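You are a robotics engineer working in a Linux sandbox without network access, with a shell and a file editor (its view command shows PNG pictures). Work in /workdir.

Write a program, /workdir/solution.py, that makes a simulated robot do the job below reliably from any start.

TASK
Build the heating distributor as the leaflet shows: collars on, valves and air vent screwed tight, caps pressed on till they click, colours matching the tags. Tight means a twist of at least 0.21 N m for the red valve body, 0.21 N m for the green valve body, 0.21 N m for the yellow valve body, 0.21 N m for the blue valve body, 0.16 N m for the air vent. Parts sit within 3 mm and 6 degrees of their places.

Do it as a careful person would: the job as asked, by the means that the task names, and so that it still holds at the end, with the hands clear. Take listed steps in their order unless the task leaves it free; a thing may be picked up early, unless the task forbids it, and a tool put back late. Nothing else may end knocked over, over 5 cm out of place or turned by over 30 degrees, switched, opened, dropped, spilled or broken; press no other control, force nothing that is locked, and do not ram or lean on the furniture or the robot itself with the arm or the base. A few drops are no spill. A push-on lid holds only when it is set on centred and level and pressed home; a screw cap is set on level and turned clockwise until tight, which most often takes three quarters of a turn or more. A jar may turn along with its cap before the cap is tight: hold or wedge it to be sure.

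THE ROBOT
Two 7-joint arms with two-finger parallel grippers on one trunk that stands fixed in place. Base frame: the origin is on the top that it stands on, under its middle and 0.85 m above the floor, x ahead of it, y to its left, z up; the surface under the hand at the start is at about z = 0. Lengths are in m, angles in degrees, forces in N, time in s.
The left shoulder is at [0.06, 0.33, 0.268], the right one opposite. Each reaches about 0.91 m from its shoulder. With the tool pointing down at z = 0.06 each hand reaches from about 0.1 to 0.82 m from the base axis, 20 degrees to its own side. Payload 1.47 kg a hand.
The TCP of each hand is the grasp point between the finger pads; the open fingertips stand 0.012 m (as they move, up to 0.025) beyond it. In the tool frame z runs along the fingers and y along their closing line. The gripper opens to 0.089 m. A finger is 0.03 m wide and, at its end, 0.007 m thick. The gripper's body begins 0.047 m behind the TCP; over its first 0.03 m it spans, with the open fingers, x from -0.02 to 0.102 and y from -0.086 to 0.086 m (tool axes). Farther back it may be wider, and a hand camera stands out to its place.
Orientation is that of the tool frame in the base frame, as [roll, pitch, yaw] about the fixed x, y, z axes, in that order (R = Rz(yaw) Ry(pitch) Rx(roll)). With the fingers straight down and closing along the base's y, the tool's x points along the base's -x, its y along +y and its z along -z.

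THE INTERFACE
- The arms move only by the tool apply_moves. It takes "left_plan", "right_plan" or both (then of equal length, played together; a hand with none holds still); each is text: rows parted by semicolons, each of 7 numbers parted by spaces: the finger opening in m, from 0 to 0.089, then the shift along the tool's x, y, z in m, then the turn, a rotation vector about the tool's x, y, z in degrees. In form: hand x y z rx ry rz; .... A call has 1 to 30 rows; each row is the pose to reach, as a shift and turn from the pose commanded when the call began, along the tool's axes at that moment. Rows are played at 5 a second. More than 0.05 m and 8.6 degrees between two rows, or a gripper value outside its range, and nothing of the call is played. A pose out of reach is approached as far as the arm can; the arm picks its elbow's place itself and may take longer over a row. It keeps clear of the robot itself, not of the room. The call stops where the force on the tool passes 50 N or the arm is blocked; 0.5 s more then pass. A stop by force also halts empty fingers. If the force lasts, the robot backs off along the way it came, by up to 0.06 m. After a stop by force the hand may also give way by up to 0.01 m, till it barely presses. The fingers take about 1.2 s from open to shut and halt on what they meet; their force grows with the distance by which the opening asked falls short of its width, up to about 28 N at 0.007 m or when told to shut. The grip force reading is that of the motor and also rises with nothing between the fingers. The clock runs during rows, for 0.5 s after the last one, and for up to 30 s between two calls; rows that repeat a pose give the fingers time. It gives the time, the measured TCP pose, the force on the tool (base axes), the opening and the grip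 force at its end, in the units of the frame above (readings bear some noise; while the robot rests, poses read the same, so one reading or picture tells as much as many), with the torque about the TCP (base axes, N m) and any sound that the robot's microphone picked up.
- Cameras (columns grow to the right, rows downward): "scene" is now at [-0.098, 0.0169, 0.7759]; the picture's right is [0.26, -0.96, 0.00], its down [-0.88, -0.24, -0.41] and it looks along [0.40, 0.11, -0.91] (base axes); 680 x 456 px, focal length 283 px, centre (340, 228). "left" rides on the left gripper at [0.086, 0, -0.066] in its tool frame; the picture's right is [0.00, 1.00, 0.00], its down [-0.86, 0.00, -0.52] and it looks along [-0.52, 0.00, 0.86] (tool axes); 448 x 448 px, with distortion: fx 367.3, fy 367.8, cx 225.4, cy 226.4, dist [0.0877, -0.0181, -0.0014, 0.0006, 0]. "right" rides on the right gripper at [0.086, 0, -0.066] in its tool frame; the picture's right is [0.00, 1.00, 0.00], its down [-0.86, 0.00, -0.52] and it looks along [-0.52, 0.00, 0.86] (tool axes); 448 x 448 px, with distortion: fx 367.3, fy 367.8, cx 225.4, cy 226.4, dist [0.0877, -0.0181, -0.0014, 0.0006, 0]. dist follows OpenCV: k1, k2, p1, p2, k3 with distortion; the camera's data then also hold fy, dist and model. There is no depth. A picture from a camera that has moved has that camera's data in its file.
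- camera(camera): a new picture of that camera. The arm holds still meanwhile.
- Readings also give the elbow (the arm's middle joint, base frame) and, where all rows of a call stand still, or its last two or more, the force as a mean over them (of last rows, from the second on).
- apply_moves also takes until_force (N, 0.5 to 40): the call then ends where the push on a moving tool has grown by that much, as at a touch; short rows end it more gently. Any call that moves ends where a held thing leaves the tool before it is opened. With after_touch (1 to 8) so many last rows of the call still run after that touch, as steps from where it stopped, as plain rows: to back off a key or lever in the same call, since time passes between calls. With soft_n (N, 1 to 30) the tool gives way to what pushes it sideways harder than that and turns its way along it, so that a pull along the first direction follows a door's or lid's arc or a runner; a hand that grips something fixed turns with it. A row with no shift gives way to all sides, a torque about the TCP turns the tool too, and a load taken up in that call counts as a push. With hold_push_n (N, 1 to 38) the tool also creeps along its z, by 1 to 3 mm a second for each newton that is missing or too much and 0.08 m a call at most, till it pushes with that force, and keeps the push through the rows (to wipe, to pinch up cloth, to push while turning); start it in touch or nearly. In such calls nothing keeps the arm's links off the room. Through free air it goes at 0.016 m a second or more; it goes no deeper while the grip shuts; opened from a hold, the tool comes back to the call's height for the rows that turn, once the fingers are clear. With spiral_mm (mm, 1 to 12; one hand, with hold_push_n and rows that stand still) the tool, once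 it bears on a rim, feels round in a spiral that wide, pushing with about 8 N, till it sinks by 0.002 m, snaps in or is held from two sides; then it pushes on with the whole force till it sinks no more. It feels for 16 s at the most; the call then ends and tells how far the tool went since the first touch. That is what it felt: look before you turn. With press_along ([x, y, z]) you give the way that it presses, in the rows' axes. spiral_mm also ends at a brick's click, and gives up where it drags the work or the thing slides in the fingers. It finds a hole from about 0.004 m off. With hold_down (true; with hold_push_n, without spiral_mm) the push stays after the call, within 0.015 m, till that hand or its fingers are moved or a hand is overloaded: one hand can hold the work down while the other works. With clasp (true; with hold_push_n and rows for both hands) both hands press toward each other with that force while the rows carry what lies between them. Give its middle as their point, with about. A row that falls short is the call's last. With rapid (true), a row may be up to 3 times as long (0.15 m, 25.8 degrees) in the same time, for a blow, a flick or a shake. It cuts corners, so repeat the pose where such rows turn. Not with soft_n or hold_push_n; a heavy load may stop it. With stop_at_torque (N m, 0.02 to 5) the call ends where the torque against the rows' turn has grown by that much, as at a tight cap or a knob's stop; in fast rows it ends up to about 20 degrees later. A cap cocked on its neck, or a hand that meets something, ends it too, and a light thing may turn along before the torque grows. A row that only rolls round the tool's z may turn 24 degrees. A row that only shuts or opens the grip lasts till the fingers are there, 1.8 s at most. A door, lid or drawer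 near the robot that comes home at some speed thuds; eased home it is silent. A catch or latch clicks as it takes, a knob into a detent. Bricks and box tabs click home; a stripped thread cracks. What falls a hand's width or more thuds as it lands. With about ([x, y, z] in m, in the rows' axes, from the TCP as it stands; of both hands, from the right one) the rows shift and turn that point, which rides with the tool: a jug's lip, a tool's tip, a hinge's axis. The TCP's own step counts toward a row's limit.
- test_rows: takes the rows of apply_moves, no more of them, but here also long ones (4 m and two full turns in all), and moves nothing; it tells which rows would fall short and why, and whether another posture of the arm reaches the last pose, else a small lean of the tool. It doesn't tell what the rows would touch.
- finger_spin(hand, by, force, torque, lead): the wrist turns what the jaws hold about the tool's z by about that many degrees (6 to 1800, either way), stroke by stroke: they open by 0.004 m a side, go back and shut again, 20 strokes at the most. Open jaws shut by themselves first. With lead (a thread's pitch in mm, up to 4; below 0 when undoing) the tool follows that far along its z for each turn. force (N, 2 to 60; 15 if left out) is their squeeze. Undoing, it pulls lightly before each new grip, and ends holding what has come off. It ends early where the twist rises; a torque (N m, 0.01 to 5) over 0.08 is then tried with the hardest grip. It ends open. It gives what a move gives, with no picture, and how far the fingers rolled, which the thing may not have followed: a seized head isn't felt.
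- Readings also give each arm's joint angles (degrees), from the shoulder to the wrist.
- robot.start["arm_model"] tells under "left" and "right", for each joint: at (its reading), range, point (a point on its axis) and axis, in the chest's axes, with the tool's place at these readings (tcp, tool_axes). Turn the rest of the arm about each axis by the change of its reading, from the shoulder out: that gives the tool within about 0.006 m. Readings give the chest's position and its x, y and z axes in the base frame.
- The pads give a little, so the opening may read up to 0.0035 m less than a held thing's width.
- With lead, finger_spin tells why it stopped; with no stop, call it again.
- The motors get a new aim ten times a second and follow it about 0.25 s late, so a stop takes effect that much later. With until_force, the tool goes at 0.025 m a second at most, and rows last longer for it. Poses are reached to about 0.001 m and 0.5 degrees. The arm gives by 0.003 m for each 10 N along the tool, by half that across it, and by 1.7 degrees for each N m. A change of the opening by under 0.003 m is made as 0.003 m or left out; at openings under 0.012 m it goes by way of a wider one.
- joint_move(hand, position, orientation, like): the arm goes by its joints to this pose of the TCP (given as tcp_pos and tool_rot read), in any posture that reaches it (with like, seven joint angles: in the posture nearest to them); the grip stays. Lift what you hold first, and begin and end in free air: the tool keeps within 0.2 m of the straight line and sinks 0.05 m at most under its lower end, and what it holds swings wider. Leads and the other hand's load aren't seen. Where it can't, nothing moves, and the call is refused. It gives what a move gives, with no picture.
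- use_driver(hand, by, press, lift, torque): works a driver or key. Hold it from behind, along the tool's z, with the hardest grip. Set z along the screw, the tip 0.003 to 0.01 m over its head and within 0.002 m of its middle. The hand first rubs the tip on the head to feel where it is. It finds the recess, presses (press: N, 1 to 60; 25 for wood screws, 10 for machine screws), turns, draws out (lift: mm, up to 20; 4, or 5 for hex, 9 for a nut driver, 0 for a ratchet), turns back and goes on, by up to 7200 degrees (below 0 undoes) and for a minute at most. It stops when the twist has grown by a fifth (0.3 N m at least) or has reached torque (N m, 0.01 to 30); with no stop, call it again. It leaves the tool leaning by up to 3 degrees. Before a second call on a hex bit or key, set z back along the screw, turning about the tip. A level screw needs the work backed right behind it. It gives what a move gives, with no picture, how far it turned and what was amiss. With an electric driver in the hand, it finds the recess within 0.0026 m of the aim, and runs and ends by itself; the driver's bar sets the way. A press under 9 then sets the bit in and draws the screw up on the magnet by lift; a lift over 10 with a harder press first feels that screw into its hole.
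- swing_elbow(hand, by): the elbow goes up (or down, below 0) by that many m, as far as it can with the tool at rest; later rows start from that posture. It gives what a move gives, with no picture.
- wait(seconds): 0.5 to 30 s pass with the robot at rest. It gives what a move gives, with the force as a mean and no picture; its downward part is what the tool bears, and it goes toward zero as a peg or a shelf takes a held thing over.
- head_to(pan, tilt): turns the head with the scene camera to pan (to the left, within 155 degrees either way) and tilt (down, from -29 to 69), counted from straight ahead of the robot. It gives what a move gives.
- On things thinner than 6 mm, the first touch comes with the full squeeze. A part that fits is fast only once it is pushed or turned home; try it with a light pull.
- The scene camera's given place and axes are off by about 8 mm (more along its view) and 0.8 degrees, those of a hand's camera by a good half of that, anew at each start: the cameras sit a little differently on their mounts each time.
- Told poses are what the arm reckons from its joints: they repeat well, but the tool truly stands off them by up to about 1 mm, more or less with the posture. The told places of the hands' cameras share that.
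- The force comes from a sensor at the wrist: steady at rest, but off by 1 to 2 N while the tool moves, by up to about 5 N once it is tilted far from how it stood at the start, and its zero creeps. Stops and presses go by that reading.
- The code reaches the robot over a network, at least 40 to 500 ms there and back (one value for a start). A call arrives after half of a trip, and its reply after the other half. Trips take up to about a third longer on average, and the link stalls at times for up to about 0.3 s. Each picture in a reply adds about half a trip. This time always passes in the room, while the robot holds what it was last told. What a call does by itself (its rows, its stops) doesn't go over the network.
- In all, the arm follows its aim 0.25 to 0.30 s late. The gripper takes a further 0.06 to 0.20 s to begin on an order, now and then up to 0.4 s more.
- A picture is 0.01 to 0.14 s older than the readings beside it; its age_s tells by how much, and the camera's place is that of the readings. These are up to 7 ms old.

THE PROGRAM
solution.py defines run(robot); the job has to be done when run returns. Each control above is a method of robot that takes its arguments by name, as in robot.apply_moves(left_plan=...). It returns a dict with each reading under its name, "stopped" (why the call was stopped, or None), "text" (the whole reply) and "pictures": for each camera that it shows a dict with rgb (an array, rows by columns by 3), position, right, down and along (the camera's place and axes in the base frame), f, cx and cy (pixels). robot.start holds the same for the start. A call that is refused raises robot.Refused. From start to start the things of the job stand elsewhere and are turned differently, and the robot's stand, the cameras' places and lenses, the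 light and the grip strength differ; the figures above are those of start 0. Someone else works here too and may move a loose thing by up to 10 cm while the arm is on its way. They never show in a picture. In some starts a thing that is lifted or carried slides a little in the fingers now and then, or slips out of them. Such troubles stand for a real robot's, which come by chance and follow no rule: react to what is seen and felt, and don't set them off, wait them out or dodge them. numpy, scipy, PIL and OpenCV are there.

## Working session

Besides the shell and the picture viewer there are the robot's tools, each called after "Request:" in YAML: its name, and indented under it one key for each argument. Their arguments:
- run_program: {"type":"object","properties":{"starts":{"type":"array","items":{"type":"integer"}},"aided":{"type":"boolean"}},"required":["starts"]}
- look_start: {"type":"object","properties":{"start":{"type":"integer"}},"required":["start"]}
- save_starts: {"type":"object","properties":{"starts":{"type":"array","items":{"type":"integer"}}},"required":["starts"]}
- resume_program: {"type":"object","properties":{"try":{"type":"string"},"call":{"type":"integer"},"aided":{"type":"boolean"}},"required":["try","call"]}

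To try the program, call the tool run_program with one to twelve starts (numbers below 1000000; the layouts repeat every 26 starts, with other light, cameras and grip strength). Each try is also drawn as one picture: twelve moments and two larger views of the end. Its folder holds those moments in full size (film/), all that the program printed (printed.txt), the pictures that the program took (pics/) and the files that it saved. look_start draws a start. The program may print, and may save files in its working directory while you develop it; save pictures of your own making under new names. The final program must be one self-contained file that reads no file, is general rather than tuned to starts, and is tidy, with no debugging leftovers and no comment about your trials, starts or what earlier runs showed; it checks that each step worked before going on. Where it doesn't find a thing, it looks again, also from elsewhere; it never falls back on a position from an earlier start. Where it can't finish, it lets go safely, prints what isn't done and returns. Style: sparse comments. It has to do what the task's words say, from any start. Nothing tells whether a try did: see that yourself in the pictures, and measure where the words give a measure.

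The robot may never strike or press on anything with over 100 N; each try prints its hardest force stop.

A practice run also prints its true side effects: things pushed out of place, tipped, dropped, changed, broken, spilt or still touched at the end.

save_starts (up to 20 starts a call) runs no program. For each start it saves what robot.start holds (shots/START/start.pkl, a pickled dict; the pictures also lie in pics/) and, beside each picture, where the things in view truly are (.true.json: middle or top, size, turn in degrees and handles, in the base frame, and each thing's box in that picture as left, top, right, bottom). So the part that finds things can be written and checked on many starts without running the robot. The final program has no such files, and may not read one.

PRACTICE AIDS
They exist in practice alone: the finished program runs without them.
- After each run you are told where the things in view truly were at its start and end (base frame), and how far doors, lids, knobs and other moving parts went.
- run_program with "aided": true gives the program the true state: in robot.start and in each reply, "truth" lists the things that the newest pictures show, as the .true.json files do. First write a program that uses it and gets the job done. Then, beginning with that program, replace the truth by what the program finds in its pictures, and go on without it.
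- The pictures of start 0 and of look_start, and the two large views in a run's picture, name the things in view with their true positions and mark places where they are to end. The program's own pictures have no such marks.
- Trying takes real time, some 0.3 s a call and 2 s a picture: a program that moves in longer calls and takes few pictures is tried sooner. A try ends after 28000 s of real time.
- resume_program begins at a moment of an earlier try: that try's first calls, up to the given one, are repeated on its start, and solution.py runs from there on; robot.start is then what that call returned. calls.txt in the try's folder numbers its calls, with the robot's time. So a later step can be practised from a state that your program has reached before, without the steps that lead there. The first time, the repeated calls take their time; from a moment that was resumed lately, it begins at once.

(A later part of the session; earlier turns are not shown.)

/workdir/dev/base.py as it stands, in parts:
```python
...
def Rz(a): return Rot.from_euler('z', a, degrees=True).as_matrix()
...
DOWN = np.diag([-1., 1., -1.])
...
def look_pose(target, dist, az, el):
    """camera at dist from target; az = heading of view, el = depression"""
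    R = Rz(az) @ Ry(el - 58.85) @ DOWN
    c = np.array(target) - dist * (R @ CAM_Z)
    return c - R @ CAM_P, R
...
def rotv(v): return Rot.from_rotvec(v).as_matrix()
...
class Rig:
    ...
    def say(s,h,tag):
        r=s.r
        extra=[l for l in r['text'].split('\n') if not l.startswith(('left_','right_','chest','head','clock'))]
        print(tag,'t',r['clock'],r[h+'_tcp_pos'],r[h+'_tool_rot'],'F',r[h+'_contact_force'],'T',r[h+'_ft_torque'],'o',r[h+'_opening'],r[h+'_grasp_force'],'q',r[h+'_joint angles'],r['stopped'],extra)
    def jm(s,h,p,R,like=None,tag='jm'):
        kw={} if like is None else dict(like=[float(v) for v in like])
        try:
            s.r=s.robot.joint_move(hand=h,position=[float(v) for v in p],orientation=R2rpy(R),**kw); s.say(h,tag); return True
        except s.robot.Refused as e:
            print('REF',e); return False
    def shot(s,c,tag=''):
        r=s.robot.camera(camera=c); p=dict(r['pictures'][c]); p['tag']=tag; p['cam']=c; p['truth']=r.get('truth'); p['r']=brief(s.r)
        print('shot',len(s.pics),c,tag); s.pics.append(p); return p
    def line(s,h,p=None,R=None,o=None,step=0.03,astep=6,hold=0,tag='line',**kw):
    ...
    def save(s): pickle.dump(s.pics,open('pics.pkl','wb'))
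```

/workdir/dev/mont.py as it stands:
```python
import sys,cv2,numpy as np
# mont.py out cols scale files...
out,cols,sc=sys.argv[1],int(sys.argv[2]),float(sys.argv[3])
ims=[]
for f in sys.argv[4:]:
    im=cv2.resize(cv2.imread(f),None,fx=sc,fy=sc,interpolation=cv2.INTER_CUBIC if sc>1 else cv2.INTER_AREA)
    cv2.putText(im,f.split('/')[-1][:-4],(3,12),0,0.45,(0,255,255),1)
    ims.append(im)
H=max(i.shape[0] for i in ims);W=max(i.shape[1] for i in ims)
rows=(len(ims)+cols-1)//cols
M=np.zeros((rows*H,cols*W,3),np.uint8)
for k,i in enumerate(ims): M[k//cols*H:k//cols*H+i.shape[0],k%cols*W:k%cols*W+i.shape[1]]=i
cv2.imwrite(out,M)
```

View /tmp/a.png

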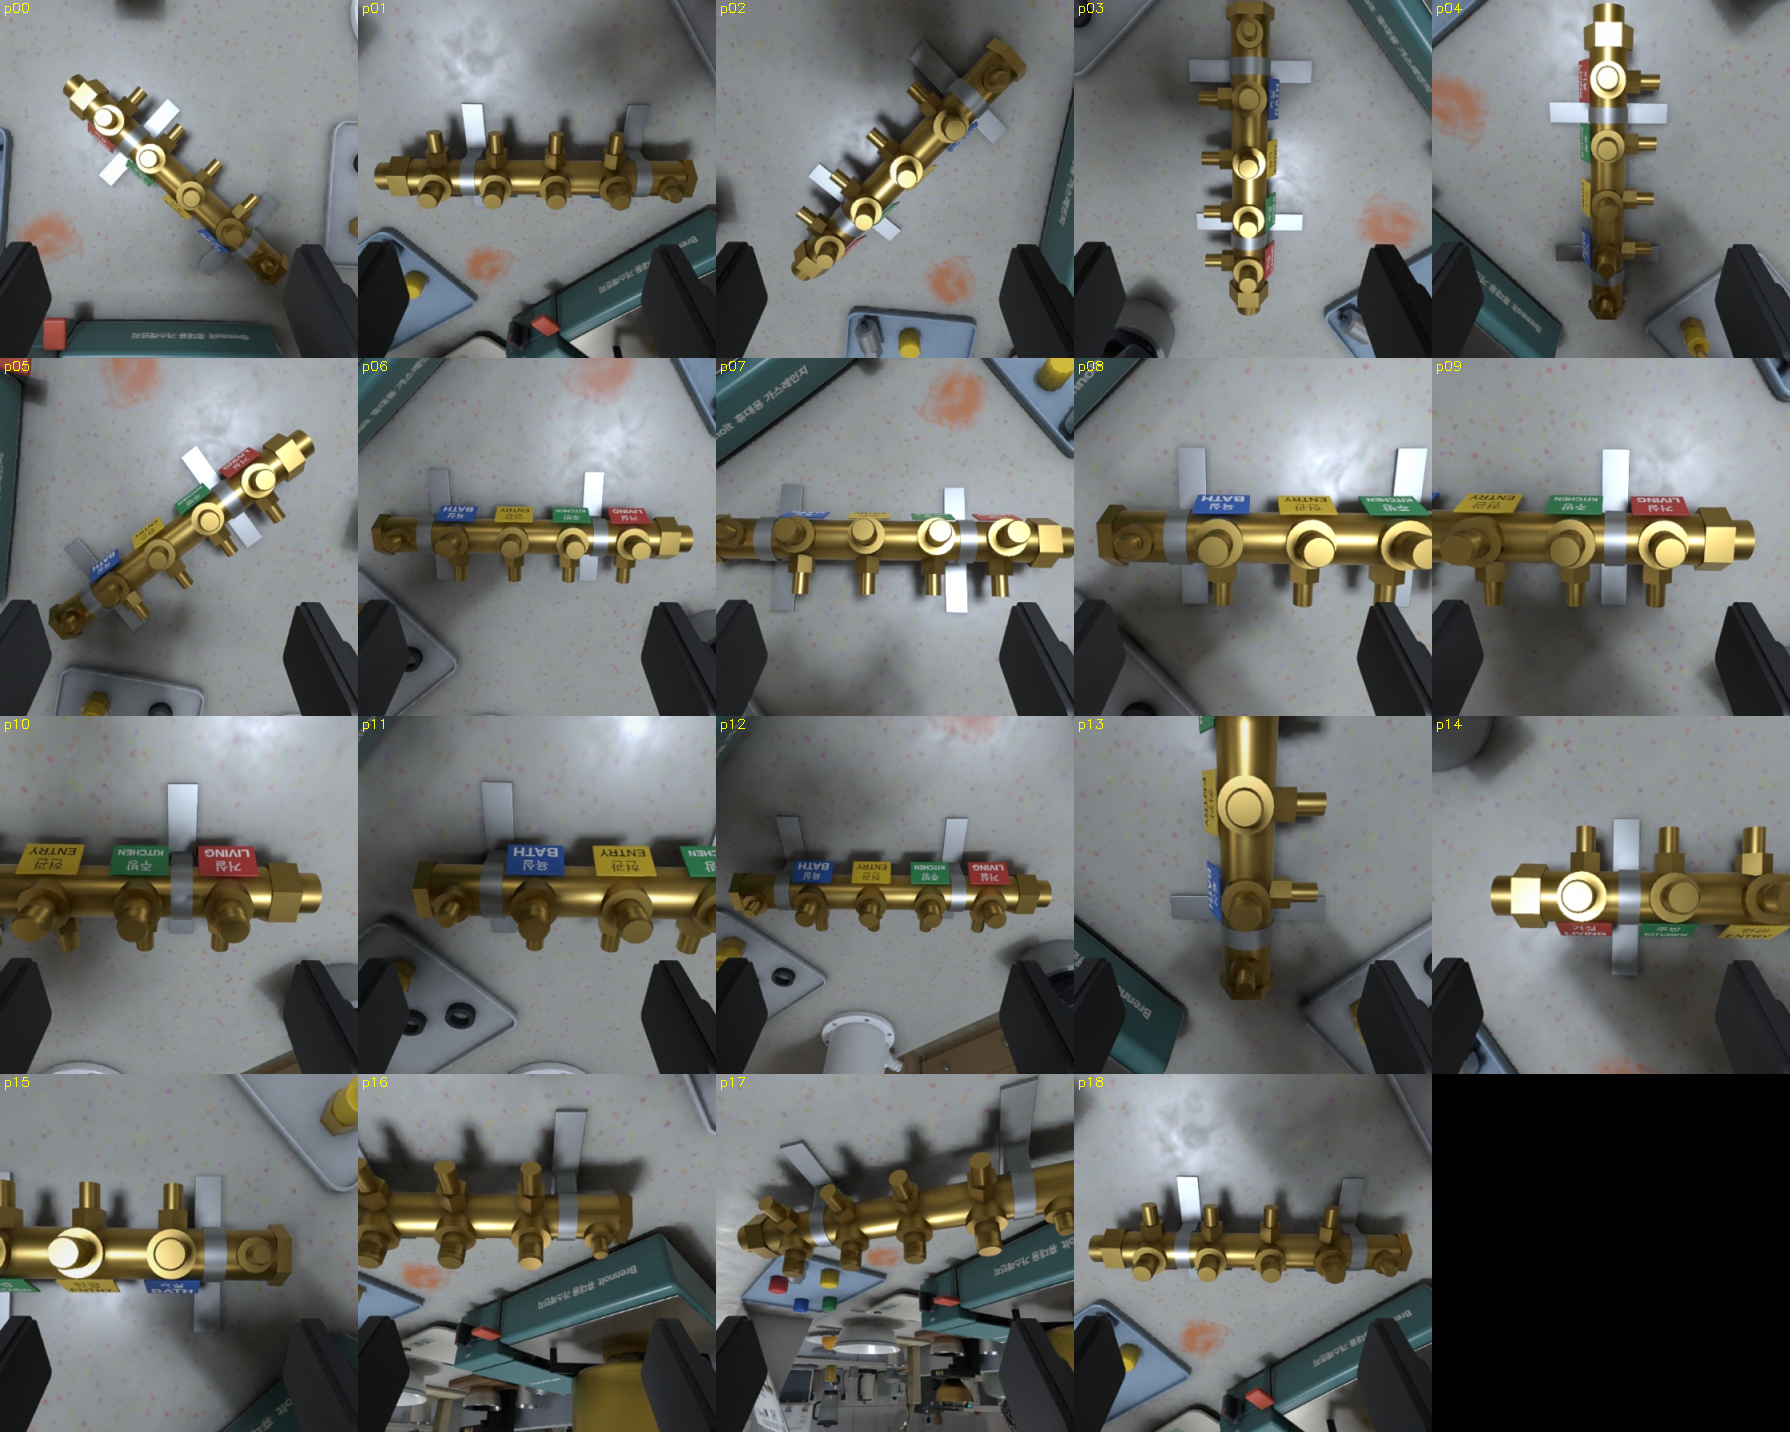

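View /tmp/b.png

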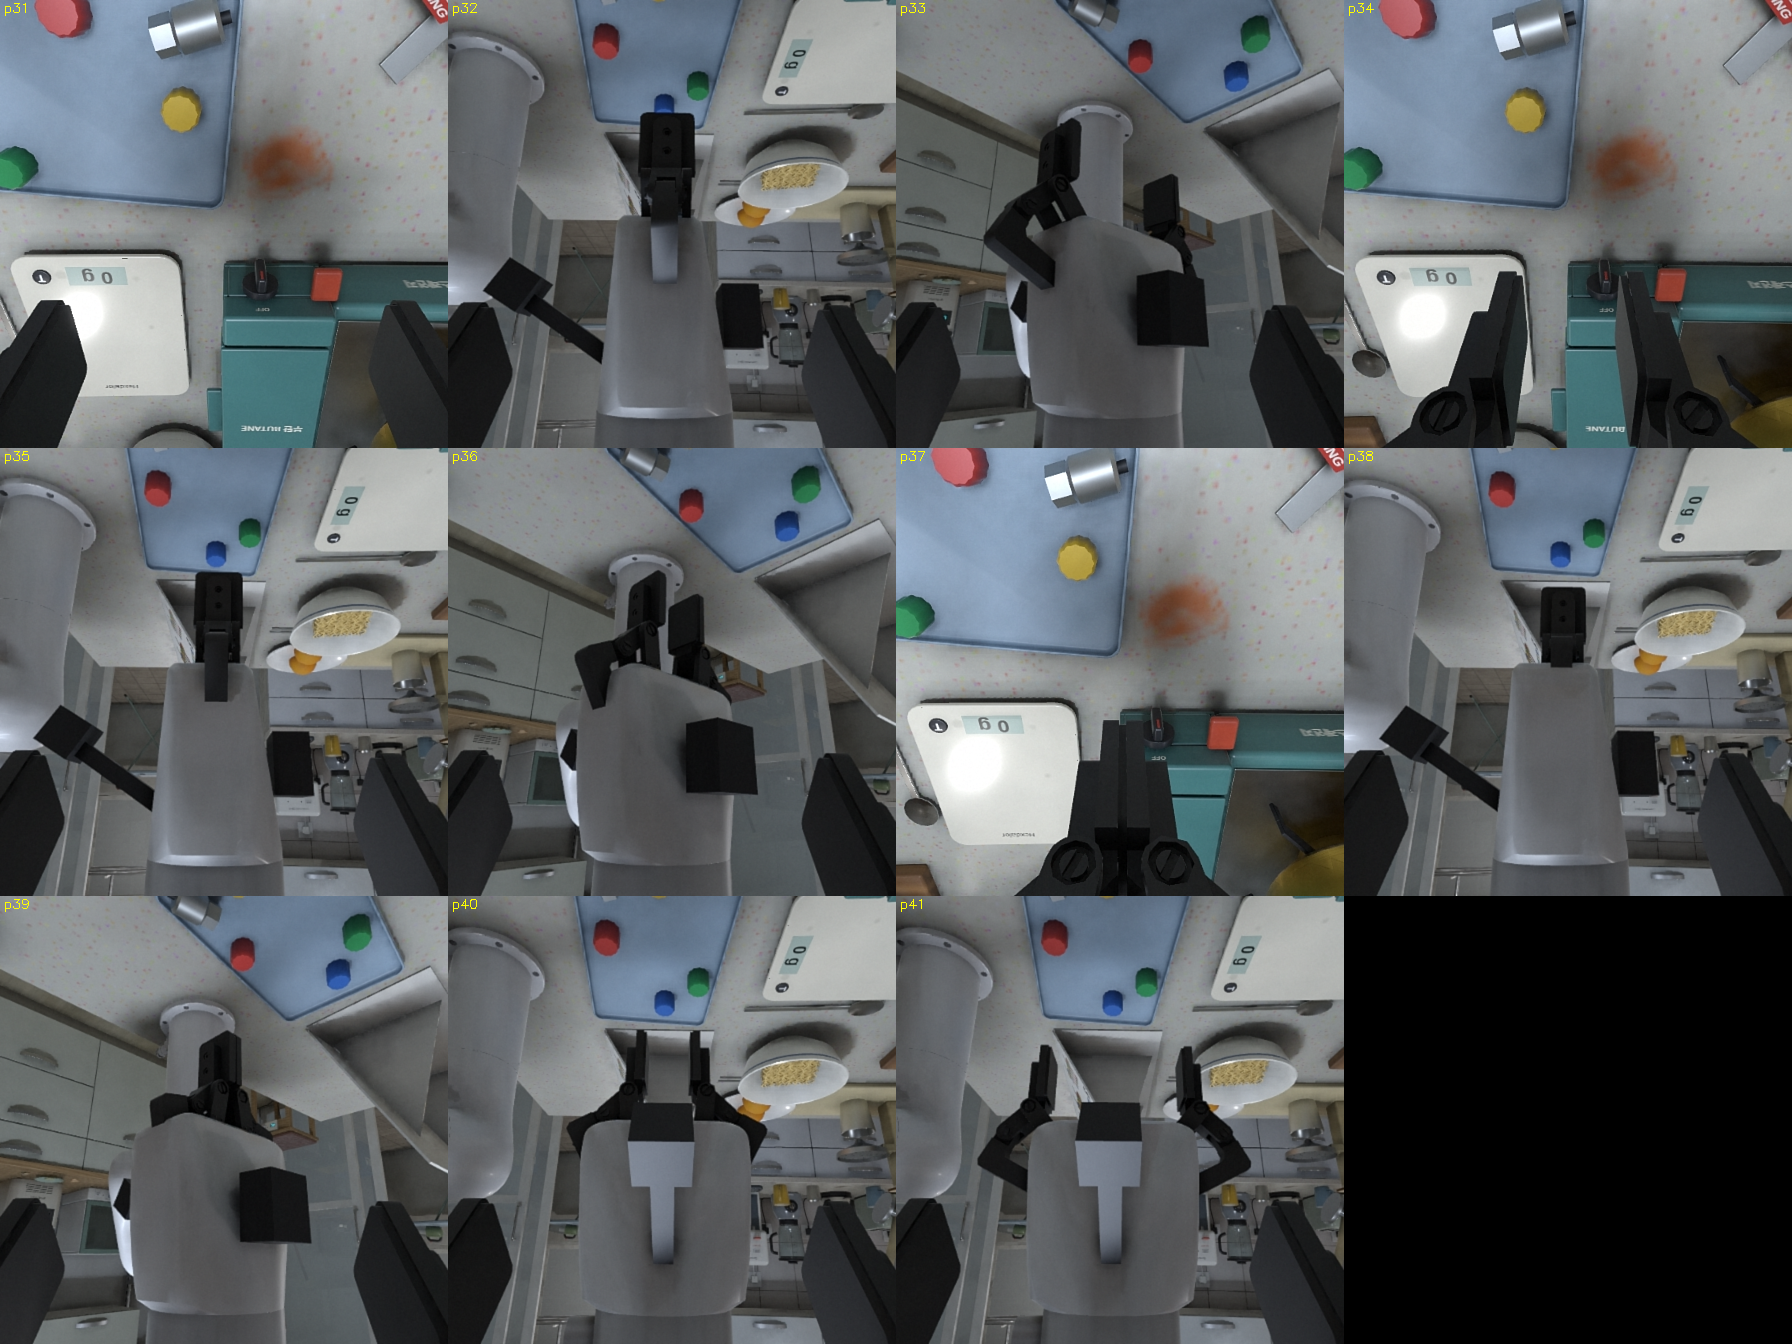

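```bash
cd /workdir; cat > dev/calib.py <<'E'
import sys; sys.path.insert(0,'/workdir/dev')
from base import *
from scipy.optimize import least_squares
class View:
    def __init__(s,p,fix=np.zeros(6)):
        s.rgb=p['rgb']; s.K=np.array([[p['f'],0,p['cx']],[0,p.get('fy',p['f']),p['cy']],[0,0,1.]]); s.dist=np.array(p.get('dist',np.zeros(5)),float)
        s.R0=Rot.from_matrix(np.array([p['right'],p['down'],p['along']]).T).as_matrix(); s.c0=np.array(p['position'],float); s.set(fix)
    def set(s,fix): s.R=s.R0@rotv(fix[:3]); s.c=s.c0+s.R0@fix[3:6]; return s
    def norm(s,uv): return cv2.undistortPoints(np.array(uv,float).reshape(-1,1,2),s.K,s.dist).reshape(-1,2)
    def rays(s,uv):
        n=s.norm(uv); d=np.c_[n,np.ones(len(n))]@s.R.T; return d/np.linalg.norm(d,axis=1)[:,None]
    def at(s,uv,z):
        d=s.rays(uv); return s.c+d*((z-s.c[2])/d[:,2])[:,None]
    def px(s,X):
        Y=(np.asarray(X)-s.c)@s.R; x=Y[...,0]/Y[...,2]; y=Y[...,1]/Y[...,2]; r=x*x+y*y; k1,k2,p1,p2,_=s.dist
        g=1+k1*r+k2*r*r
        return np.stack([s.K[0,0]*(x*g+2*p1*x*y+p2*(r+2*x*x))+s.K[0,2],s.K[1,1]*(y*g+p1*(r+2*y*y)+2*p2*x*y)+s.K[1,2]],-1)
def tri(obs):
    A=np.zeros((3,3));b=np.zeros(3)
    for v,uv in obs:
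        d=v.rays(uv)[0]; M=np.eye(3)-np.outer(d,d); A+=M; b+=M@v.c
    return np.linalg.solve(A,b)
def feats(v):
    g=cv2.cvtColor(v.rgb,cv2.COLOR_RGB2GRAY)
    m=np.full(g.shape,255,np.uint8); m[290:,:95]=0; m[290:,350:]=0
    k,d=cv2.SIFT_create(contrastThreshold=0.01,enable_precise_upscale=True).detectAndCompute(g,m)
    return np.array([p.pt for p in k]),d
def calibrate(V,verbose=False):
    F=[feats(v) for v in V]; M=[]
    for i in range(len(V)):
        for j in range(i):
            if np.linalg.norm(V[i].c0-V[j].c0)<0.02: continue
            for a,b in cv2.BFMatcher().knnMatch(F[i][1],F[j][1],k=2):
                if a.distance<0.75*b.distance: M.append((i,j,*V[i].norm(F[i][0][a.queryIdx])[0],*V[j].norm(F[j][0][a.trainIdx])[0]))
    M=np.array(M); I=M[:,0].astype(int);J=M[:,1].astype(int)
    def res(x):
        for v in V: v.set(x)
        R=np.array([v.R for v in V]);C=np.array([v.c for v in V])
        a=np.einsum('nij,nj->ni',R[I],np.c_[M[:,2:4],np.ones(len(M))]); b=np.einsum('nij,nj->ni',R[J],np.c_[M[:,4:6],np.ones(len(M))])
        t=C[I]-C[J]
        e=np.einsum('ni,ni->n',np.cross(a,b),t)
        return 367*e/np.sqrt((np.cross(a,t)**2).sum(1)+(np.cross(b,t)**2).sum(1))
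    x=np.zeros(6)
    for sc in (4,1.5,0.5):
        x=least_squares(lambda x:np.r_[res(x),x/0.02],x,loss='cauchy',f_scale=sc,x_scale=0.01).x
    r=res(x)
    if verbose: print(len(M),(abs(r)<1).sum(),np.median(abs(r[abs(r)<2])),np.degrees(x[:3]).round(2),(x[3:]*1000).round(2))
    return x
if __name__=='__main__':
    P=pickle.load(open('runs/005_start1/pics.pkl','rb'))
    out={}
    for name,idx in [('left',list(range(31))),('a',range(0,19)),('b',range(19,31)),('c',[0,2,4,6,8]),('d',[1,3,5,7,9]),('right',[31]+list(range(42,52)))]:
        out[name]=calibrate([View(P[i]) for i in idx],True)
    pickle.dump(out,open('/tmp/cal1.pkl','wb'))
E
time python3 dev/calib.py
```

```text
14151 2668 0.25276820034146674 [-0.04  0.04 -0.48] [4.68 0.48 1.29]
5992 2039 0.2149610112039756 [-0.04  0.06 -0.5 ] [4.57 0.46 1.37]
2185 456 0.4021851643531401 [-0.05 -0.03 -0.54] [4.85 0.55 1.26]
447 183 0.4201136739166268 [ 0.85 -0.05 -1.63] [5.82 6.76 1.76]
392 83 0.7288093666859585 [ 1.44 -2.61 -0.3 ] [23.39  9.69 -9.45]
1237 273 0.2123106560449619 [-0.2  -0.52  0.05] [ 0.74  0.47 -2.68]
real	0m15.382s
user	0m15.535s
sys	0m1.464s
```

```bash
cd /workdir; cat > dev/ortho.py <<'E'
from calib import *
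def ortho(v,o,ex,ey,xr,yr,sc=4000,grid=0.01):
    xs=np.arange(xr[0],xr[1],1/sc); ys=np.arange(yr[1],yr[0],-1/sc)
    X=np.array(o)+xs[None,:,None]*np.array(ex)+ys[:,None,None]*np.array(ey)
    uv=v.px(X).astype(np.float32); im=cv2.remap(v.rgb[...,::-1],uv[...,0],uv[...,1],cv2.INTER_CUBIC).copy()
    ov=im.copy()
    for k in range(int(np.ceil(xr[0]/grid)),int(xr[1]/grid)+1):
        c=int(round((k*grid-xr[0])*sc)); cv2.line(ov,(c,0),(c,len(ys)),(255,255,0),1); 
        if k%2==0: cv2.putText(im,'%d'%round(k*grid*1000),(c+2,10),0,0.35,(0,0,255),1);cv2.putText(ov,'%d'%round(k*grid*1000),(c+2,10),0,0.35,(0,0,255),1)
    for k in range(int(np.ceil(yr[0]/grid)),int(yr[1]/grid)+1):
        c=int(round((yr[1]-k*grid)*sc)); cv2.line(ov,(0,c),(len(xs),c),(255,255,0),1)
        for q in (im,ov): cv2.putText(q,'%d'%round(k*grid*1000),(2,c-2),0,0.35,(0,0,255),1)
    return cv2.addWeighted(im,0.7,ov,0.3,0)
E
cd dev; python3 -c "
from ortho import *
P=pickle.load(open('../runs/005_start1/pics.pkl','rb')); C=pickle.load(open('/tmp/cal1.pkl','rb'))
V=[View(p,C[p['cam']]) for p in P]
o=np.array([0.262,0.067,0]);ex=Rz(48)[:,0];ey=Rz(48)[:,1];ez=np.array([0,0,1.])
a=[ortho(V[0],o+0.088*ez,ex,ey,(-.17,.17),(-.03,.03),5000),ortho(V[14],o+0.044*ez,ex,ey,(-.17,.17),(-.045,.065),5000),ortho(V[17],o,ex,ez,(-.17,.17),(0.0,.1),5000)]
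a+=[ortho(V[15],o+0.044*ez,ex,ey,(-.17,.17),(-.035,.035),5000)]
cv2.imwrite('/tmp/a.png',np.vstack(a))
"
```

```text
(no output)
```

View /tmp/a.png

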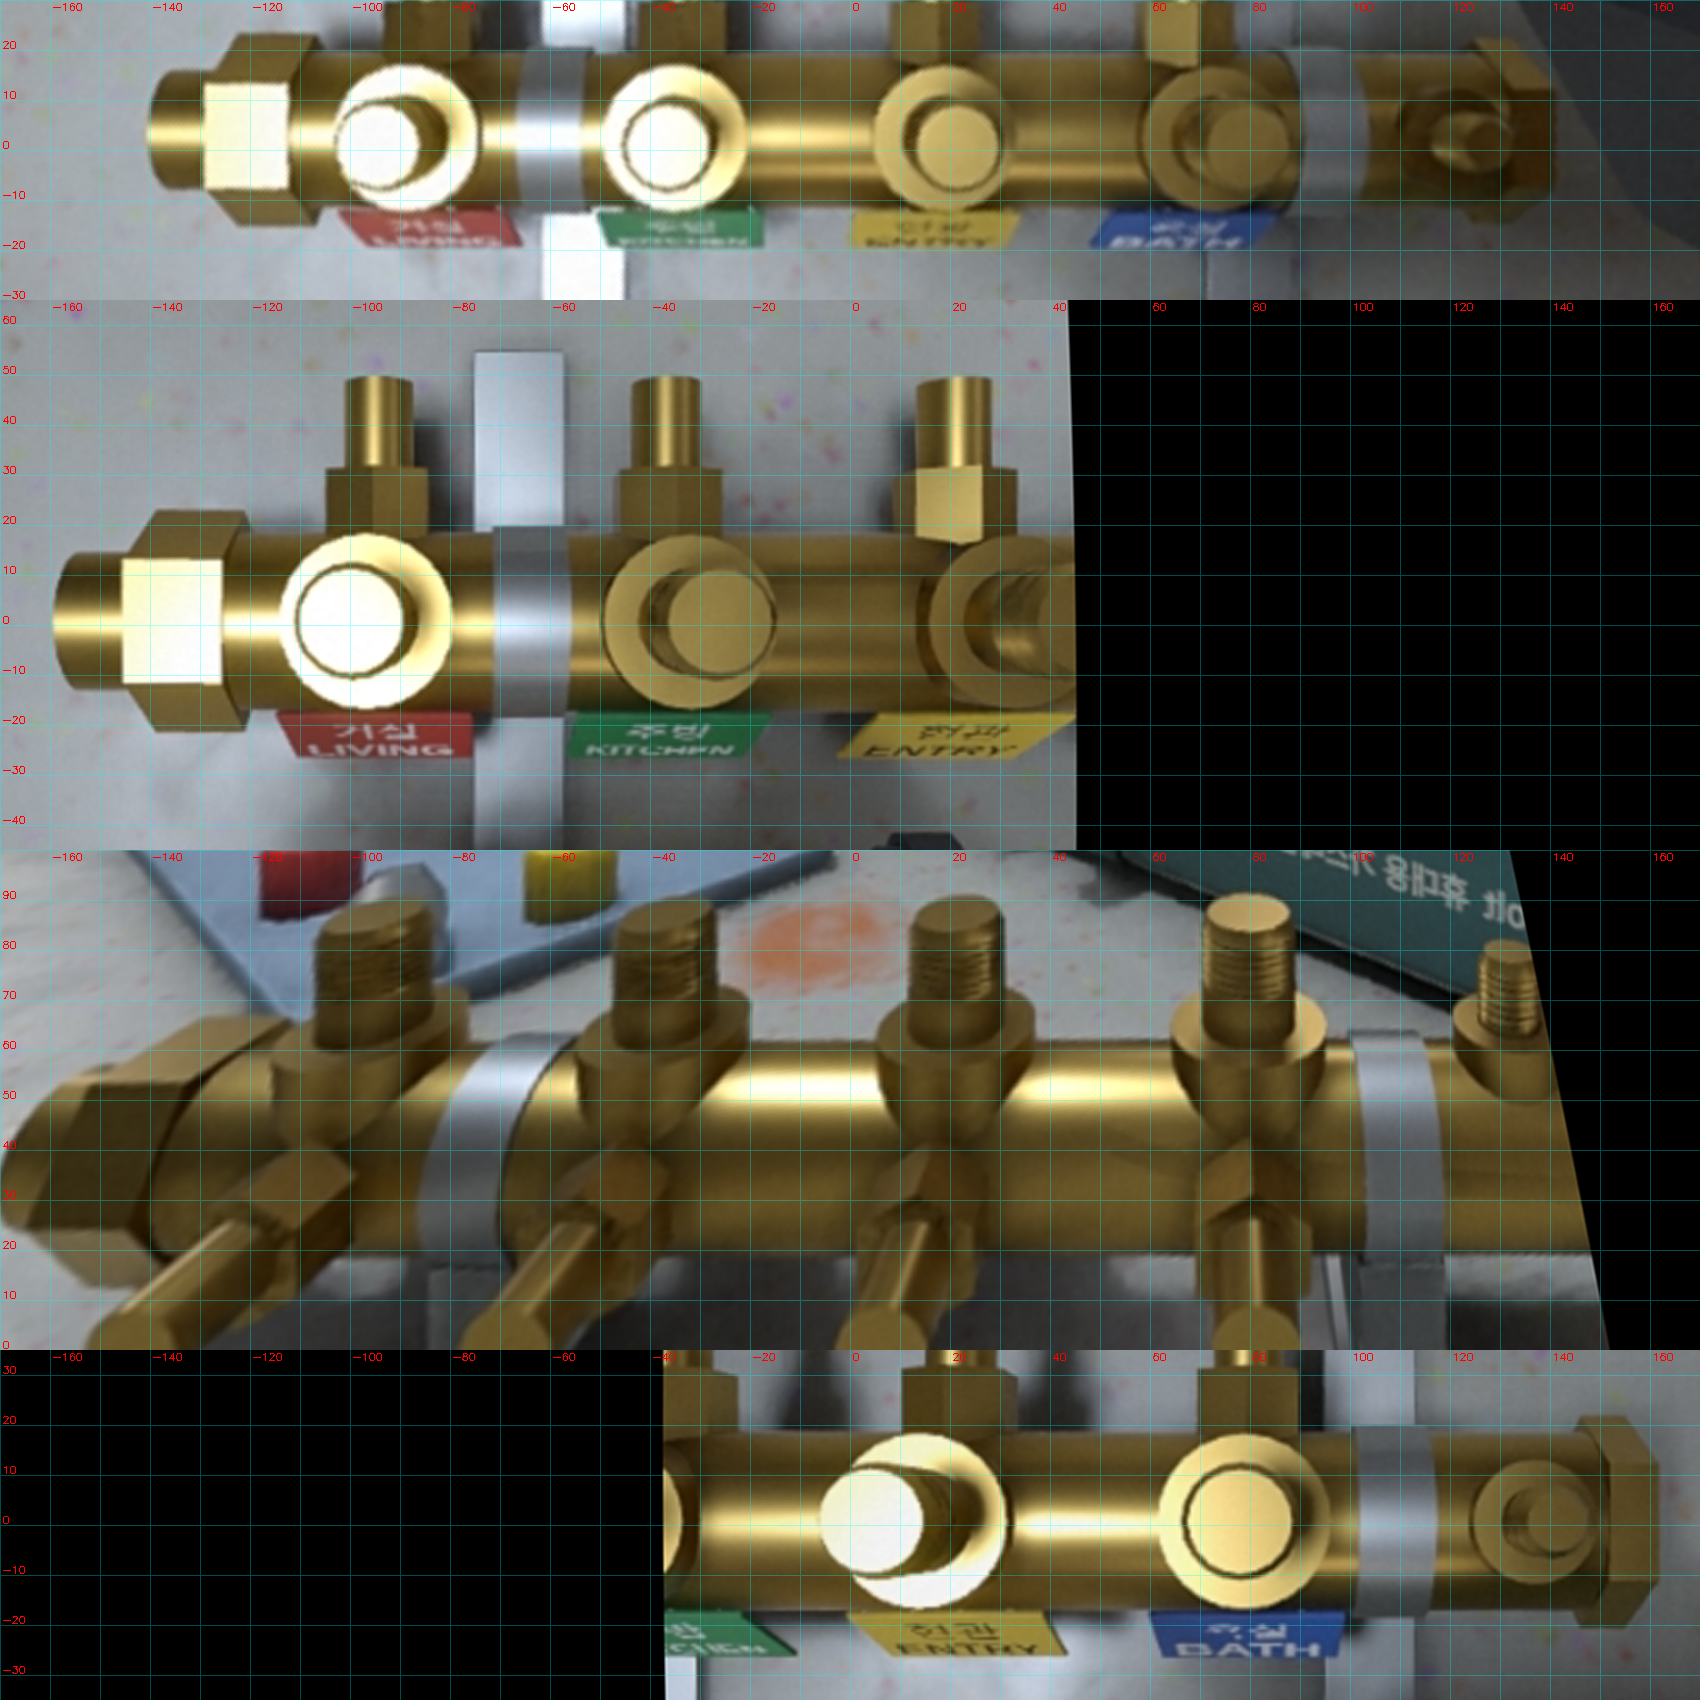

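```bash
cd /workdir; python3 - <<'E'
s=open('dev/base.py').read()
s=s.replace("""'o',r[h+'_opening'],r[h+'_grasp_force'],'q',r[h+'_joint angles'],r['stopped'],extra)""","""'o',r[h+'_opening'],r[h+'_grasp_force'],[e for e in extra if 'joints allow' not in e and 'stops so far' not in e])""")
s+='''
    def truth(s,*names):
        for t in s.pics[-1]['truth'] or []:
            if any(n in t['name'] for n in names): print('   TRUTH',t['name'],t['centre'],t.get('yaw'),t.get('tilt'))
    def call(s,h,name,**kw):
        s.r=getattr(s.robot,name)(**kw); s.say(h,name); return s.r
'''
open('dev/base.py','w').write(s)
E
cat dev/base.py > solution.py; cat >> solution.py <<'E'
def run(robot):
    g=Rig(robot); L='left'
    o=np.array([0.262,0.067,0]);ex=Rz(48)[:,0];ey=Rz(48)[:,1];ez=np.array([0,0,1.])
    st=o+0.021*ex+0.0008*ey
    g.jm('right',*look_pose(st+0.1*ez,0.27,95,15))
    g.line(L,[0.36,0.22,0.06],DOWN)
    for op in (0.089,0.045,0.03,0.0):
        g.line(L,[0.36,0.22,0.035],o=op,hold=8)
        g.line(L,[0.36,0.22,0.0],step=0.002,until_force=3,tag='touch')
        g.line(L,[0.36,0.22,0.035])
    g.line(L,[0.269,0.347,0.1],o=0.046); g.line(L,[0.269,0.347,0.0305],step=0.01)
    g.shot(L); g.line(L,o=0.0,tag='close'); g.line(L,hold=2); g.shot(L)
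    g.line(L,[0.269,0.347,0.14]); g.line(L,st+0.125*ez,Rz(-42)@DOWN); g.line(L,st+0.12*ez); g.shot(L); g.shot('right'); g.truth('collar','bar')
    g.line(L,st+0.088*ez,step=0.002,until_force=5,tag='insert'); g.shot(L); g.shot('right'); g.truth('collar','bar')
    g.line(L,o=0.046,tag='open'); g.line(L,st+0.15*ez); g.shot('right'); g.truth('collar','bar')
    v=np.array([0.32,0.298,0])
    g.line(L,v+0.12*ez,DOWN); g.line(L,v+0.046*ez,step=0.01); g.shot(L)
    g.line(L,o=0.0,tag='close'); g.line(L,hold=2);g.line(L,v+0.16*ez); g.line(L,st+0.145*ez,Rz(-42)@DOWN); g.line(L,st+0.137*ez); g.shot(L); g.shot('right'); g.truth('yellow','bar')
    g.line(L,st+0.11*ez,step=0.002,until_force=5,tag='insert'); g.shot(L); g.shot('right'); g.truth('yellow','bar')
    for k in range(3):
        g.call(L,'finger_spin',hand=L,by=720,force=30,torque=0.3,lead=1.5); g.shot('right'); g.truth('yellow valve b','bar')
    g.line(L,st+0.2*ez,o=0.046); g.shot(L); g.shot('right'); g.truth('yellow','bar')
    g.save()
E
```

```text
(no output)
```

Request:
run_program:
  starts: [1]
  aided: true

```text
start 1: the program crashed; ended at 1300 s after 993 calls; force stops 1, the hardest at 78 N; side effects: fm header is still touched; picture: runs/006_start1/film.png
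truly, at the start (base frame, m): distributor bar middle [0.262, 0.067, 0.044], turned 48.0 degrees; seal collar middle [0.235, 0.526, 0.009], turned -73.0 degrees; seal collar middle [0.248, 0.449, 0.009], turned -77.0 degrees; seal collar middle [0.269, 0.347, 0.009], turned 73.0 degrees; seal collar middle [0.24, 0.299, 0.009], turned -91.0 degrees; red valve body middle [0.338, 0.393, 0.018], turned 68.0 degrees; red valve cap middle [0.223, -0.263, 0.017], turned 109.0 degrees; green valve body middle [0.323, 0.499, 0.028], turned -91.0 degrees; green valve cap middle [0.337, -0.334, 0.017], turned -151.0 degrees; yellow valve body middle [0.32, 0.298, 0.028], turned -91.0 degrees; yellow valve cap middle [0.287, -0.187, 0.017], turned 87.0 degrees; blue valve body middle [0.33, 0.447, 0.018], turned 111.0 degrees; blue valve cap middle [0.29, -0.379, 0.017], turned -99.0 degrees; air vent middle [0.231, -0.175, 0.019], turned -4.0 degrees; canister lever middle [0.429, -0.063, 0.062], turned to 0.0 degrees (shut 0.0, open 45.0); camping stove knob middle [0.435, -0.12, 0.05], turned to 0.0 degrees (shut 0.0, open 150.0)
truly, at the end (base frame, m): distributor bar middle [0.261, 0.065, 0.044], turned 47.0 degrees; seal collar middle [0.235, 0.526, 0.009], turned -73.0 degrees; seal collar middle [0.248, 0.449, 0.009], turned -77.0 degrees; seal collar middle [0.269, 0.347, 0.009], turned 73.0 degrees; seal collar middle [0.24, 0.299, 0.009], turned -91.0 degrees; red valve body middle [0.338, 0.393, 0.018], turned 68.0 degrees; red valve cap middle [0.223, -0.263, 0.017], turned 109.0 degrees; green valve body middle [0.323, 0.499, 0.028], turned -91.0 degrees; green valve cap middle [0.337, -0.334, 0.017], turned -151.0 degrees; yellow valve body middle [0.32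, 0.298, 0.028], turned -91.0 degrees; yellow valve cap middle [0.287, -0.187, 0.017], turned 87.0 degrees; blue valve body middle [0.33, 0.447, 0.018], turned 111.0 degrees; blue valve cap middle [0.29, -0.379, 0.017], turned -99.0 degrees; air vent middle [0.231, -0.175, 0.019], turned -4.0 degrees; canister lever middle [0.429, -0.063, 0.062], turned to 0.0 degrees (shut 0.0, open 45.0); rice cooker cook button middle [0.49, 0.379, 0.075], slid to -0.0 (shut 0.0, open 0.003)
truly, parts that move: canister lever turns from 0 (shut) to 45 (open) degrees: 0 at the start, 0 to 0 on the way, 0 at the end; camping stove knob turns from 0 (shut) to 150 (open) degrees: 0 at the start, 0 to 0 on the way, 0 at the end; rice cooker cook button slides from 0 (shut) to 3 (open) mm: -0 at the start, -0 to -0 on the way, -0 at the end
y as much as was asked; the commanded pose now lies on the row's line, as far along as the tool got"]
Traceback (most recent call last):
  File "solution.py", line 89, in run
    g.line(L,[0.36,0.22,0.0],step=0.002,until_force=3,tag='touch')
    ~~~~~~^^^^^^^^^^^^^^^^^^^^^^^^^^^^^^^^^^^^^^^^^^^^^^^^^^^^^^^^
  File "solution.py", line 71, in line
    return s.line(h,p,R,o,step,astep,hold,tag,**kw)
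           ~~~~~~^^^^^^^^^^^^^^^^^^^^^^^^^^^^^^^^^^
  File "solution.py", line 71, in line
    return s.line(h,p,R,o,step,astep,hold,tag,**kw)
           ~~~~~~^^^^^^^^^^^^^^^^^^^^^^^^^^^^^^^^^^
  File "solution.py", line 71, in line
    return s.line(h,p,R,o,step,astep,hold,tag,**kw)
           ~~~~~~^^^^^^^^^^^^^^^^^^^^^^^^^^^^^^^^^^
  File "solution.py", line 70, in line
    f=0.5; s.line(h,p0+f*(p-p0),R0@Rot.from_rotvec(w*f,degrees=True).as_matrix(),o,step,astep,0,tag,**kw)
           ~~~~~~^^^^^^^^^^^^^^^^^^^^^^^^^^^^^^^^^^^^^^^^^^^^^^^^^^^^^^^^^^^^^^^^^^^^^^^^^^^^^^^^^^^^^^^^
  File "solution.py", line 73, in line
    s.r=s.robot.apply_moves(**{h+'_plan':';'.join(' '.join('%.5f'%v for v in r) for r in rows)},**kw); s.say(h,tag); return s.r
        ~~~~~~~~~~~~~~~~~~~^^^^^^^^^^^^^^^^^^^^^^^^^^^^^^^^^^^^^^^^^^^^^^^^^^^^^^^^^^^^^^^^^^^^^^^^^^
RecursionError: maximum recursion depth exceeded
```

```bash
cd /workdir; head -7 runs/006_start1/printed.txt | cut -c1-600
```

```text
jm t 4.9 [0.2885, -0.0694, 0.1816] [-179.9, 44.1, -85.1] F [-0.2, -0.1, 0.0] T [0.0, -0.04, -0.01] o 0.0887 0.1 []
line t 7.7 [0.3636, 0.2142, 0.0723] [-177.7, 0.2, 179.7] F [-5.1, -7.7, 27.5] T [-1.08, 0.42, -0.06] o 0.0887 0.0 []
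line t 8.9 [0.3641, 0.2138, 0.0676] [-176.0, 0.2, 179.3] F [-2.4, 1.8, 5.9] T [-0.15, 0.04, -0.09] o 0.0884 0.1 ['stopped in row 3 (left hand): the force on the tool passed its limit at 78 N (the readings are from after the stop); the commanded pose is now the measured one']
touch t 10.2 [0.3642, 0.2146, 0.0679] [-175.9, 0.3, 179.3] F [-0.5, 2.1, 4.3] T [-0.11, 0.05, -0.05] o 0.0884 0.1 ["stopped in row 3 (left hand): the force on the tool changed by as much as was asked; the commanded pose now lies on the row's line, as far along as the tool got"]
touch t 11.4 [0.3644, 0.2146, 0.0679] [-176.0, 0.1, 179.2] F [0.2, 2.3, 3.1] T [-0.02, 0.01, -0.02] o 0.0884 0.0 ["stopped in row 2 (left hand): the force on the tool changed by as much as was asked; the commanded pose now lies on the row's line, as far along as the tool got"]
touch t 12.5 [0.3646, 0.215, 0.0682] [-176.0, 0.3, 179.2] F [-0.2, 2.3, 2.8] T [-0.06, -0.01, -0.04] o 0.0887 0.0 ["stopped in row 2 (left hand): the force on the tool changed by as much as was asked; the commanded pose now lies on the row's line, as far along as the tool got"]
touch t 13.6 [0.3647, 0.2149, 0.0683] [-176.3, 0.1, 179.2] F [0.1, 2.2, 2.9] T [-0.07, 0.04, -0.03] o 0.0887 0.1 ["stopped in row 2 (left hand): the force on the tool changed by as much as was asked; the commanded pose now lies on the row's line, as far along as the tool got"]
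```

```bash
cd /workdir; python3 - <<'E'
s=open('dev/base.py').read()
s=s.replace("""            return s.line(h,p,R,o,step,astep,hold,tag,**kw)""","""            if s.r['stopped']: return s.r
            return s.line(h,p,R,o,step,astep,hold,tag,**kw)""")
s=s.replace("""s.say(h,tag); return s.r
    def save""","""s.say(h,tag); s.n+=1
        assert s.n<300 and not (s.r['stopped'] and not kw)
        return s.r
    def save""")
s=s.replace("for e in extra if","for e in [x[:150] for x in extra] if")
open('dev/base.py','w').write(s)
t=open('solution.py').read(); t=t[t.index('def run(robot)'):].replace('0.36,0.22','0.24,0.21')
open('solution.py','w').write(s+t)
E
```

```text
(no output)
```

Request:
run_program:
  starts: [1]
  aided: true

```text
start 1: the program ran to its end; ended at 177 s after 53 calls; force stops 0; side effects: none; picture: runs/007_start1/film.png
truly, at the start (base frame, m): distributor bar middle [0.262, 0.067, 0.044], turned 48.0 degrees; seal collar middle [0.235, 0.526, 0.009], turned -73.0 degrees; seal collar middle [0.248, 0.449, 0.009], turned -77.0 degrees; seal collar middle [0.269, 0.347, 0.009], turned 73.0 degrees; seal collar middle [0.24, 0.299, 0.009], turned -91.0 degrees; red valve body middle [0.338, 0.393, 0.018], turned 68.0 degrees; red valve cap middle [0.223, -0.263, 0.017], turned 109.0 degrees; green valve body middle [0.323, 0.499, 0.028], turned -91.0 degrees; green valve cap middle [0.337, -0.334, 0.017], turned -151.0 degrees; yellow valve body middle [0.32, 0.298, 0.028], turned -91.0 degrees; yellow valve cap middle [0.287, -0.187, 0.017], turned 87.0 degrees; blue valve body middle [0.33, 0.447, 0.018], turned 111.0 degrees; blue valve cap middle [0.29, -0.379, 0.017], turned -99.0 degrees; air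 vent middle [0.231, -0.175, 0.019], turned -4.0 degrees; canister lever middle [0.429, -0.063, 0.062], turned to 0.0 degrees (shut 0.0, open 45.0); camping stove knob middle [0.435, -0.12, 0.05], turned to 0.0 degrees (shut 0.0, open 150.0)
truly, at the end (base frame, m): distributor bar middle [0.262, 0.068, 0.044], turned 48.0 degrees; seal collar middle [0.235, 0.526, 0.009], turned -73.0 degrees; seal collar middle [0.248, 0.449, 0.009], turned -77.0 degrees; seal collar middle [0.276, 0.084, 0.071], turned 32.0 degrees; seal collar middle [0.24, 0.299, 0.009], turned -91.0 degrees; red valve body middle [0.338, 0.393, 0.018], turned 68.0 degrees; red valve cap middle [0.223, -0.263, 0.017], turned 109.0 degrees; green valve body middle [0.323, 0.499, 0.028], turned -91.0 degrees; green valve cap middle [0.337, -0.334, 0.017], turned -151.0 degrees; yellow valve body middle [0.276, 0.083, 0.099], turned -131.0 degrees; yellow valve cap middle [0.287, -0.187, 0.017], turned 87.0 degrees; blue valve body middle [0.33, 0.447, 0.018], turned 111.0 degrees; blue valve cap middle [0.29, -0.379, 0.017], turned -99.0 degrees; air vent middle [0.231, -0.175, 0.019], turned -4.0 degrees; canister lever middle [0.429, -0.063, 0.062], turned to 0.0 degrees (shut 0.0, open 45.0); camping stove knob middle [0.435, -0.12, 0.05], turned to 0.0 degrees (shut 0.0, open 150.0)
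truly, parts that move: canister lever turns from 0 (shut) to 45 (open) degrees: 0 at the start, 0 to 0 on the way, 0 at the end; camping stove knob turns from 0 (shut) to 150 (open) degrees: 0 at the start, 0 to 0 on the way, 0 at the end
179.7, -0.2, -180.0] F [-0.1, 0.0, 0.6] T [0.0, -0.01, -0.01] o 0.0269 28.4 []
line t 63.0 [0.3198, 0.298, 0.0461] [179.7, -0.2, -180.0] F [0.0, -0.1, 0.5] T [0.0, 0.0, 0.0] o 0.0269 28.2 []
line t 64.6 [0.3202, 0.2979, 0.1596] [179.7, -0.3, -180.0] F [-0.3, -0.2, -0.9] T [0.02, -0.04, 0.01] o 0.0269 27.8 []
line t 67.0 [0.2757, 0.0826, 0.1449] [179.9, 0.0, 137.9] F [-0.1, -0.7, -0.3] T [0.1, 0.01, -0.01] o 0.0269 27.4 []
line t 68.0 [0.2756, 0.0842, 0.1374] [-180.0, 0.0, 138.0] F [0.0, -0.2, -0.4] T [0.03, 0.0, 0.01] o 0.0269 28.2 []
shot 8 left 
shot 9 right 
   TRUTH distributor bar [0.262, 0.067, 0.044] 48.0 0
   TRUTH yellow valve body [0.276, 0.084, 0.119] -133.0 0
   TRUTH yellow valve cap [0.287, -0.187, 0.017] 87.0 0
insert t 71.4 [0.2756, 0.0833, 0.1235] [179.9, 0.0, 138.0] F [0.1, 0.0, 0.7] T [0.01, 0.02, -0.01] o 0.0269 28.0 ["stopped in row 9 (left hand): the force on the tool changed by as much as was asked; the commanded pose now lies on the row's line, as far along as th"]
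shot 10 left 
shot 11 right 
   TRUTH distributor bar [0.262, 0.067, 0.044] 48.0 0
   TRUTH yellow valve body [0.276, 0.083, 0.105] -133.0 0
   TRUTH yellow valve cap [0.287, -0.187, 0.017] 87.0 0
finger_spin t 123.6 [0.2755, 0.0829, 0.1202] [179.4, -0.4, 137.9] F [-0.2, -0.4, 0.3] T [0.05, -0.02, 0.0] o 0.0408 0.1 ['fingers rolled: 720.0', 'strokes: 5']
shot 12 right 
   TRUTH distributor bar [0.262, 0.068, 0.044] 48.0 0
   TRUTH yellow valve body [0.276, 0.083, 0.101] -133.0 0
finger_spin t 161.5 [0.276, 0.0828, 0.1184] [179.5, 0.0, -176.0] F [-0.4, -0.2, -0.2] T [0.02, -0.05, 0.0] o 0.0408 0.1 ['fingers rolled: 340.0', 'strokes: 4', 'stopped: the twist at the wrist rose to the torque asked for']
shot 13 right 
   TRUTH distributor bar [0.262, 0.068, 0.044] 48.0 0
   TRUTH yellow valve body [0.276, 0.083, 0.099] -135.0 0
finger_spin t 174.6 [0.2763, 0.0828, 0.1183] [179.7, 0.2, 177.6] F [-0.6, -0.1, 0.1] T [0.0, -0.1, -0.01] o 0.0408 0.1 ['fingers rolled: 7.0', 'strokes: 2', 'stopped: the twist at the wrist rose to the torque asked for']
shot 14 right 
   TRUTH distributor bar [0.262, 0.068, 0.044] 48.0 0
   TRUTH yellow valve body [0.276, 0.083, 0.099] -131.0 0
line t 176.6 [0.2751, 0.0832, 0.2004] [179.7, 0.2, 177.6] F [-0.2, -0.1, -0.2] T [0.01, -0.04, 0.0] o 0.0456 0.1 []
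shot 15 left 
shot 16 right 
   TRUTH distributor bar [0.262, 0.068, 0.044] 48.0 0
   TRUTH yellow valve body [0.276, 0.083, 0.099] -131.0 0
   TRUTH yellow valve cap [0.287, -0.187, 0.017] 87.0 0
```

```bash
cd /workdir; head -42 runs/007_start1/printed.txt | grep -E "touch|close|insert|open|collar" | cut -c1-150; cat > dev/dump.py <<'E'
import pickle,cv2,sys,glob,os
for f in glob.glob('/tmp/p[0-9]*.png'): os.remove(f)
P=pickle.load(open(sys.argv[1]+'/pics.pkl','rb'))
for i,p in enumerate(P): cv2.imwrite('/tmp/p%02d.png'%i,p['rgb'][...,::-1])
E
python3 dev/dump.py runs/007_start1; python3 dev/mont.py /tmp/a.png 4 1 /tmp/p0[1-9].png /tmp/p1[135].png
```

```text
touch t 13.1 [0.2407, 0.2095, 0.0243] [179.9, 0.0, -180.0] F [-0.4, -0.5, 1.4] T [0.05, -0.01, 0.01] o 0.0887 0.1 ["stopped in row 8 (left hand): the 
touch t 19.6 [0.2399, 0.21, 0.0235] [180.0, 0.0, -180.0] F [0.2, -0.2, 0.8] T [0.0, 0.0, -0.01] o 0.0452 0.0 ["stopped in row 7 (left hand): the force
touch t 25.7 [0.2404, 0.2094, 0.0252] [180.0, 0.0, -180.0] F [0.0, 0.2, 0.1] T [-0.05, 0.0, 0.0] o 0.0299 0.0 ["stopped in row 7 (left hand): the forc
touch t 31.6 [0.2405, 0.2095, 0.0247] [180.0, 0.0, -180.0] F [0.2, -0.3, 0.3] T [0.02, 0.02, 0.01] o 0.0 21.4 ["stopped in row 7 (left hand): the forc
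close t 38.7 [0.2693, 0.3463, 0.0312] [179.9, 0.0, 179.9] F [-0.2, -0.2, 0.2] T [0.03, -0.03, 0.0] o 0.0299 27.4 []
   TRUTH seal collar [0.235, 0.526, 0.009] -73.0 0
   TRUTH seal collar [0.248, 0.449, 0.009] -77.0 0
   TRUTH seal collar [0.275, 0.084, 0.098] 32.0 0
   TRUTH seal collar [0.24, 0.299, 0.009] -91.0 0
insert t 50.6 [0.2757, 0.083, 0.0931] [-179.9, 0.2, 137.9] F [-0.5, -0.1, 0.9] T [0.01, -0.05, 0.01] o 0.0299 28.2 ["stopped in row 16 (left hand): th
   TRUTH seal collar [0.235, 0.526, 0.009] -73.0 0
   TRUTH seal collar [0.248, 0.449, 0.009] -77.0 0
   TRUTH seal collar [0.276, 0.083, 0.071] 32.0 0
   TRUTH seal collar [0.24, 0.299, 0.009] -91.0 0
open t 52.8 [0.2757, 0.083, 0.0931] [-179.9, 0.2, 137.9] F [-0.3, 0.1, 0.2] T [-0.02, -0.04, 0.01] o 0.0461 0.0 []
```

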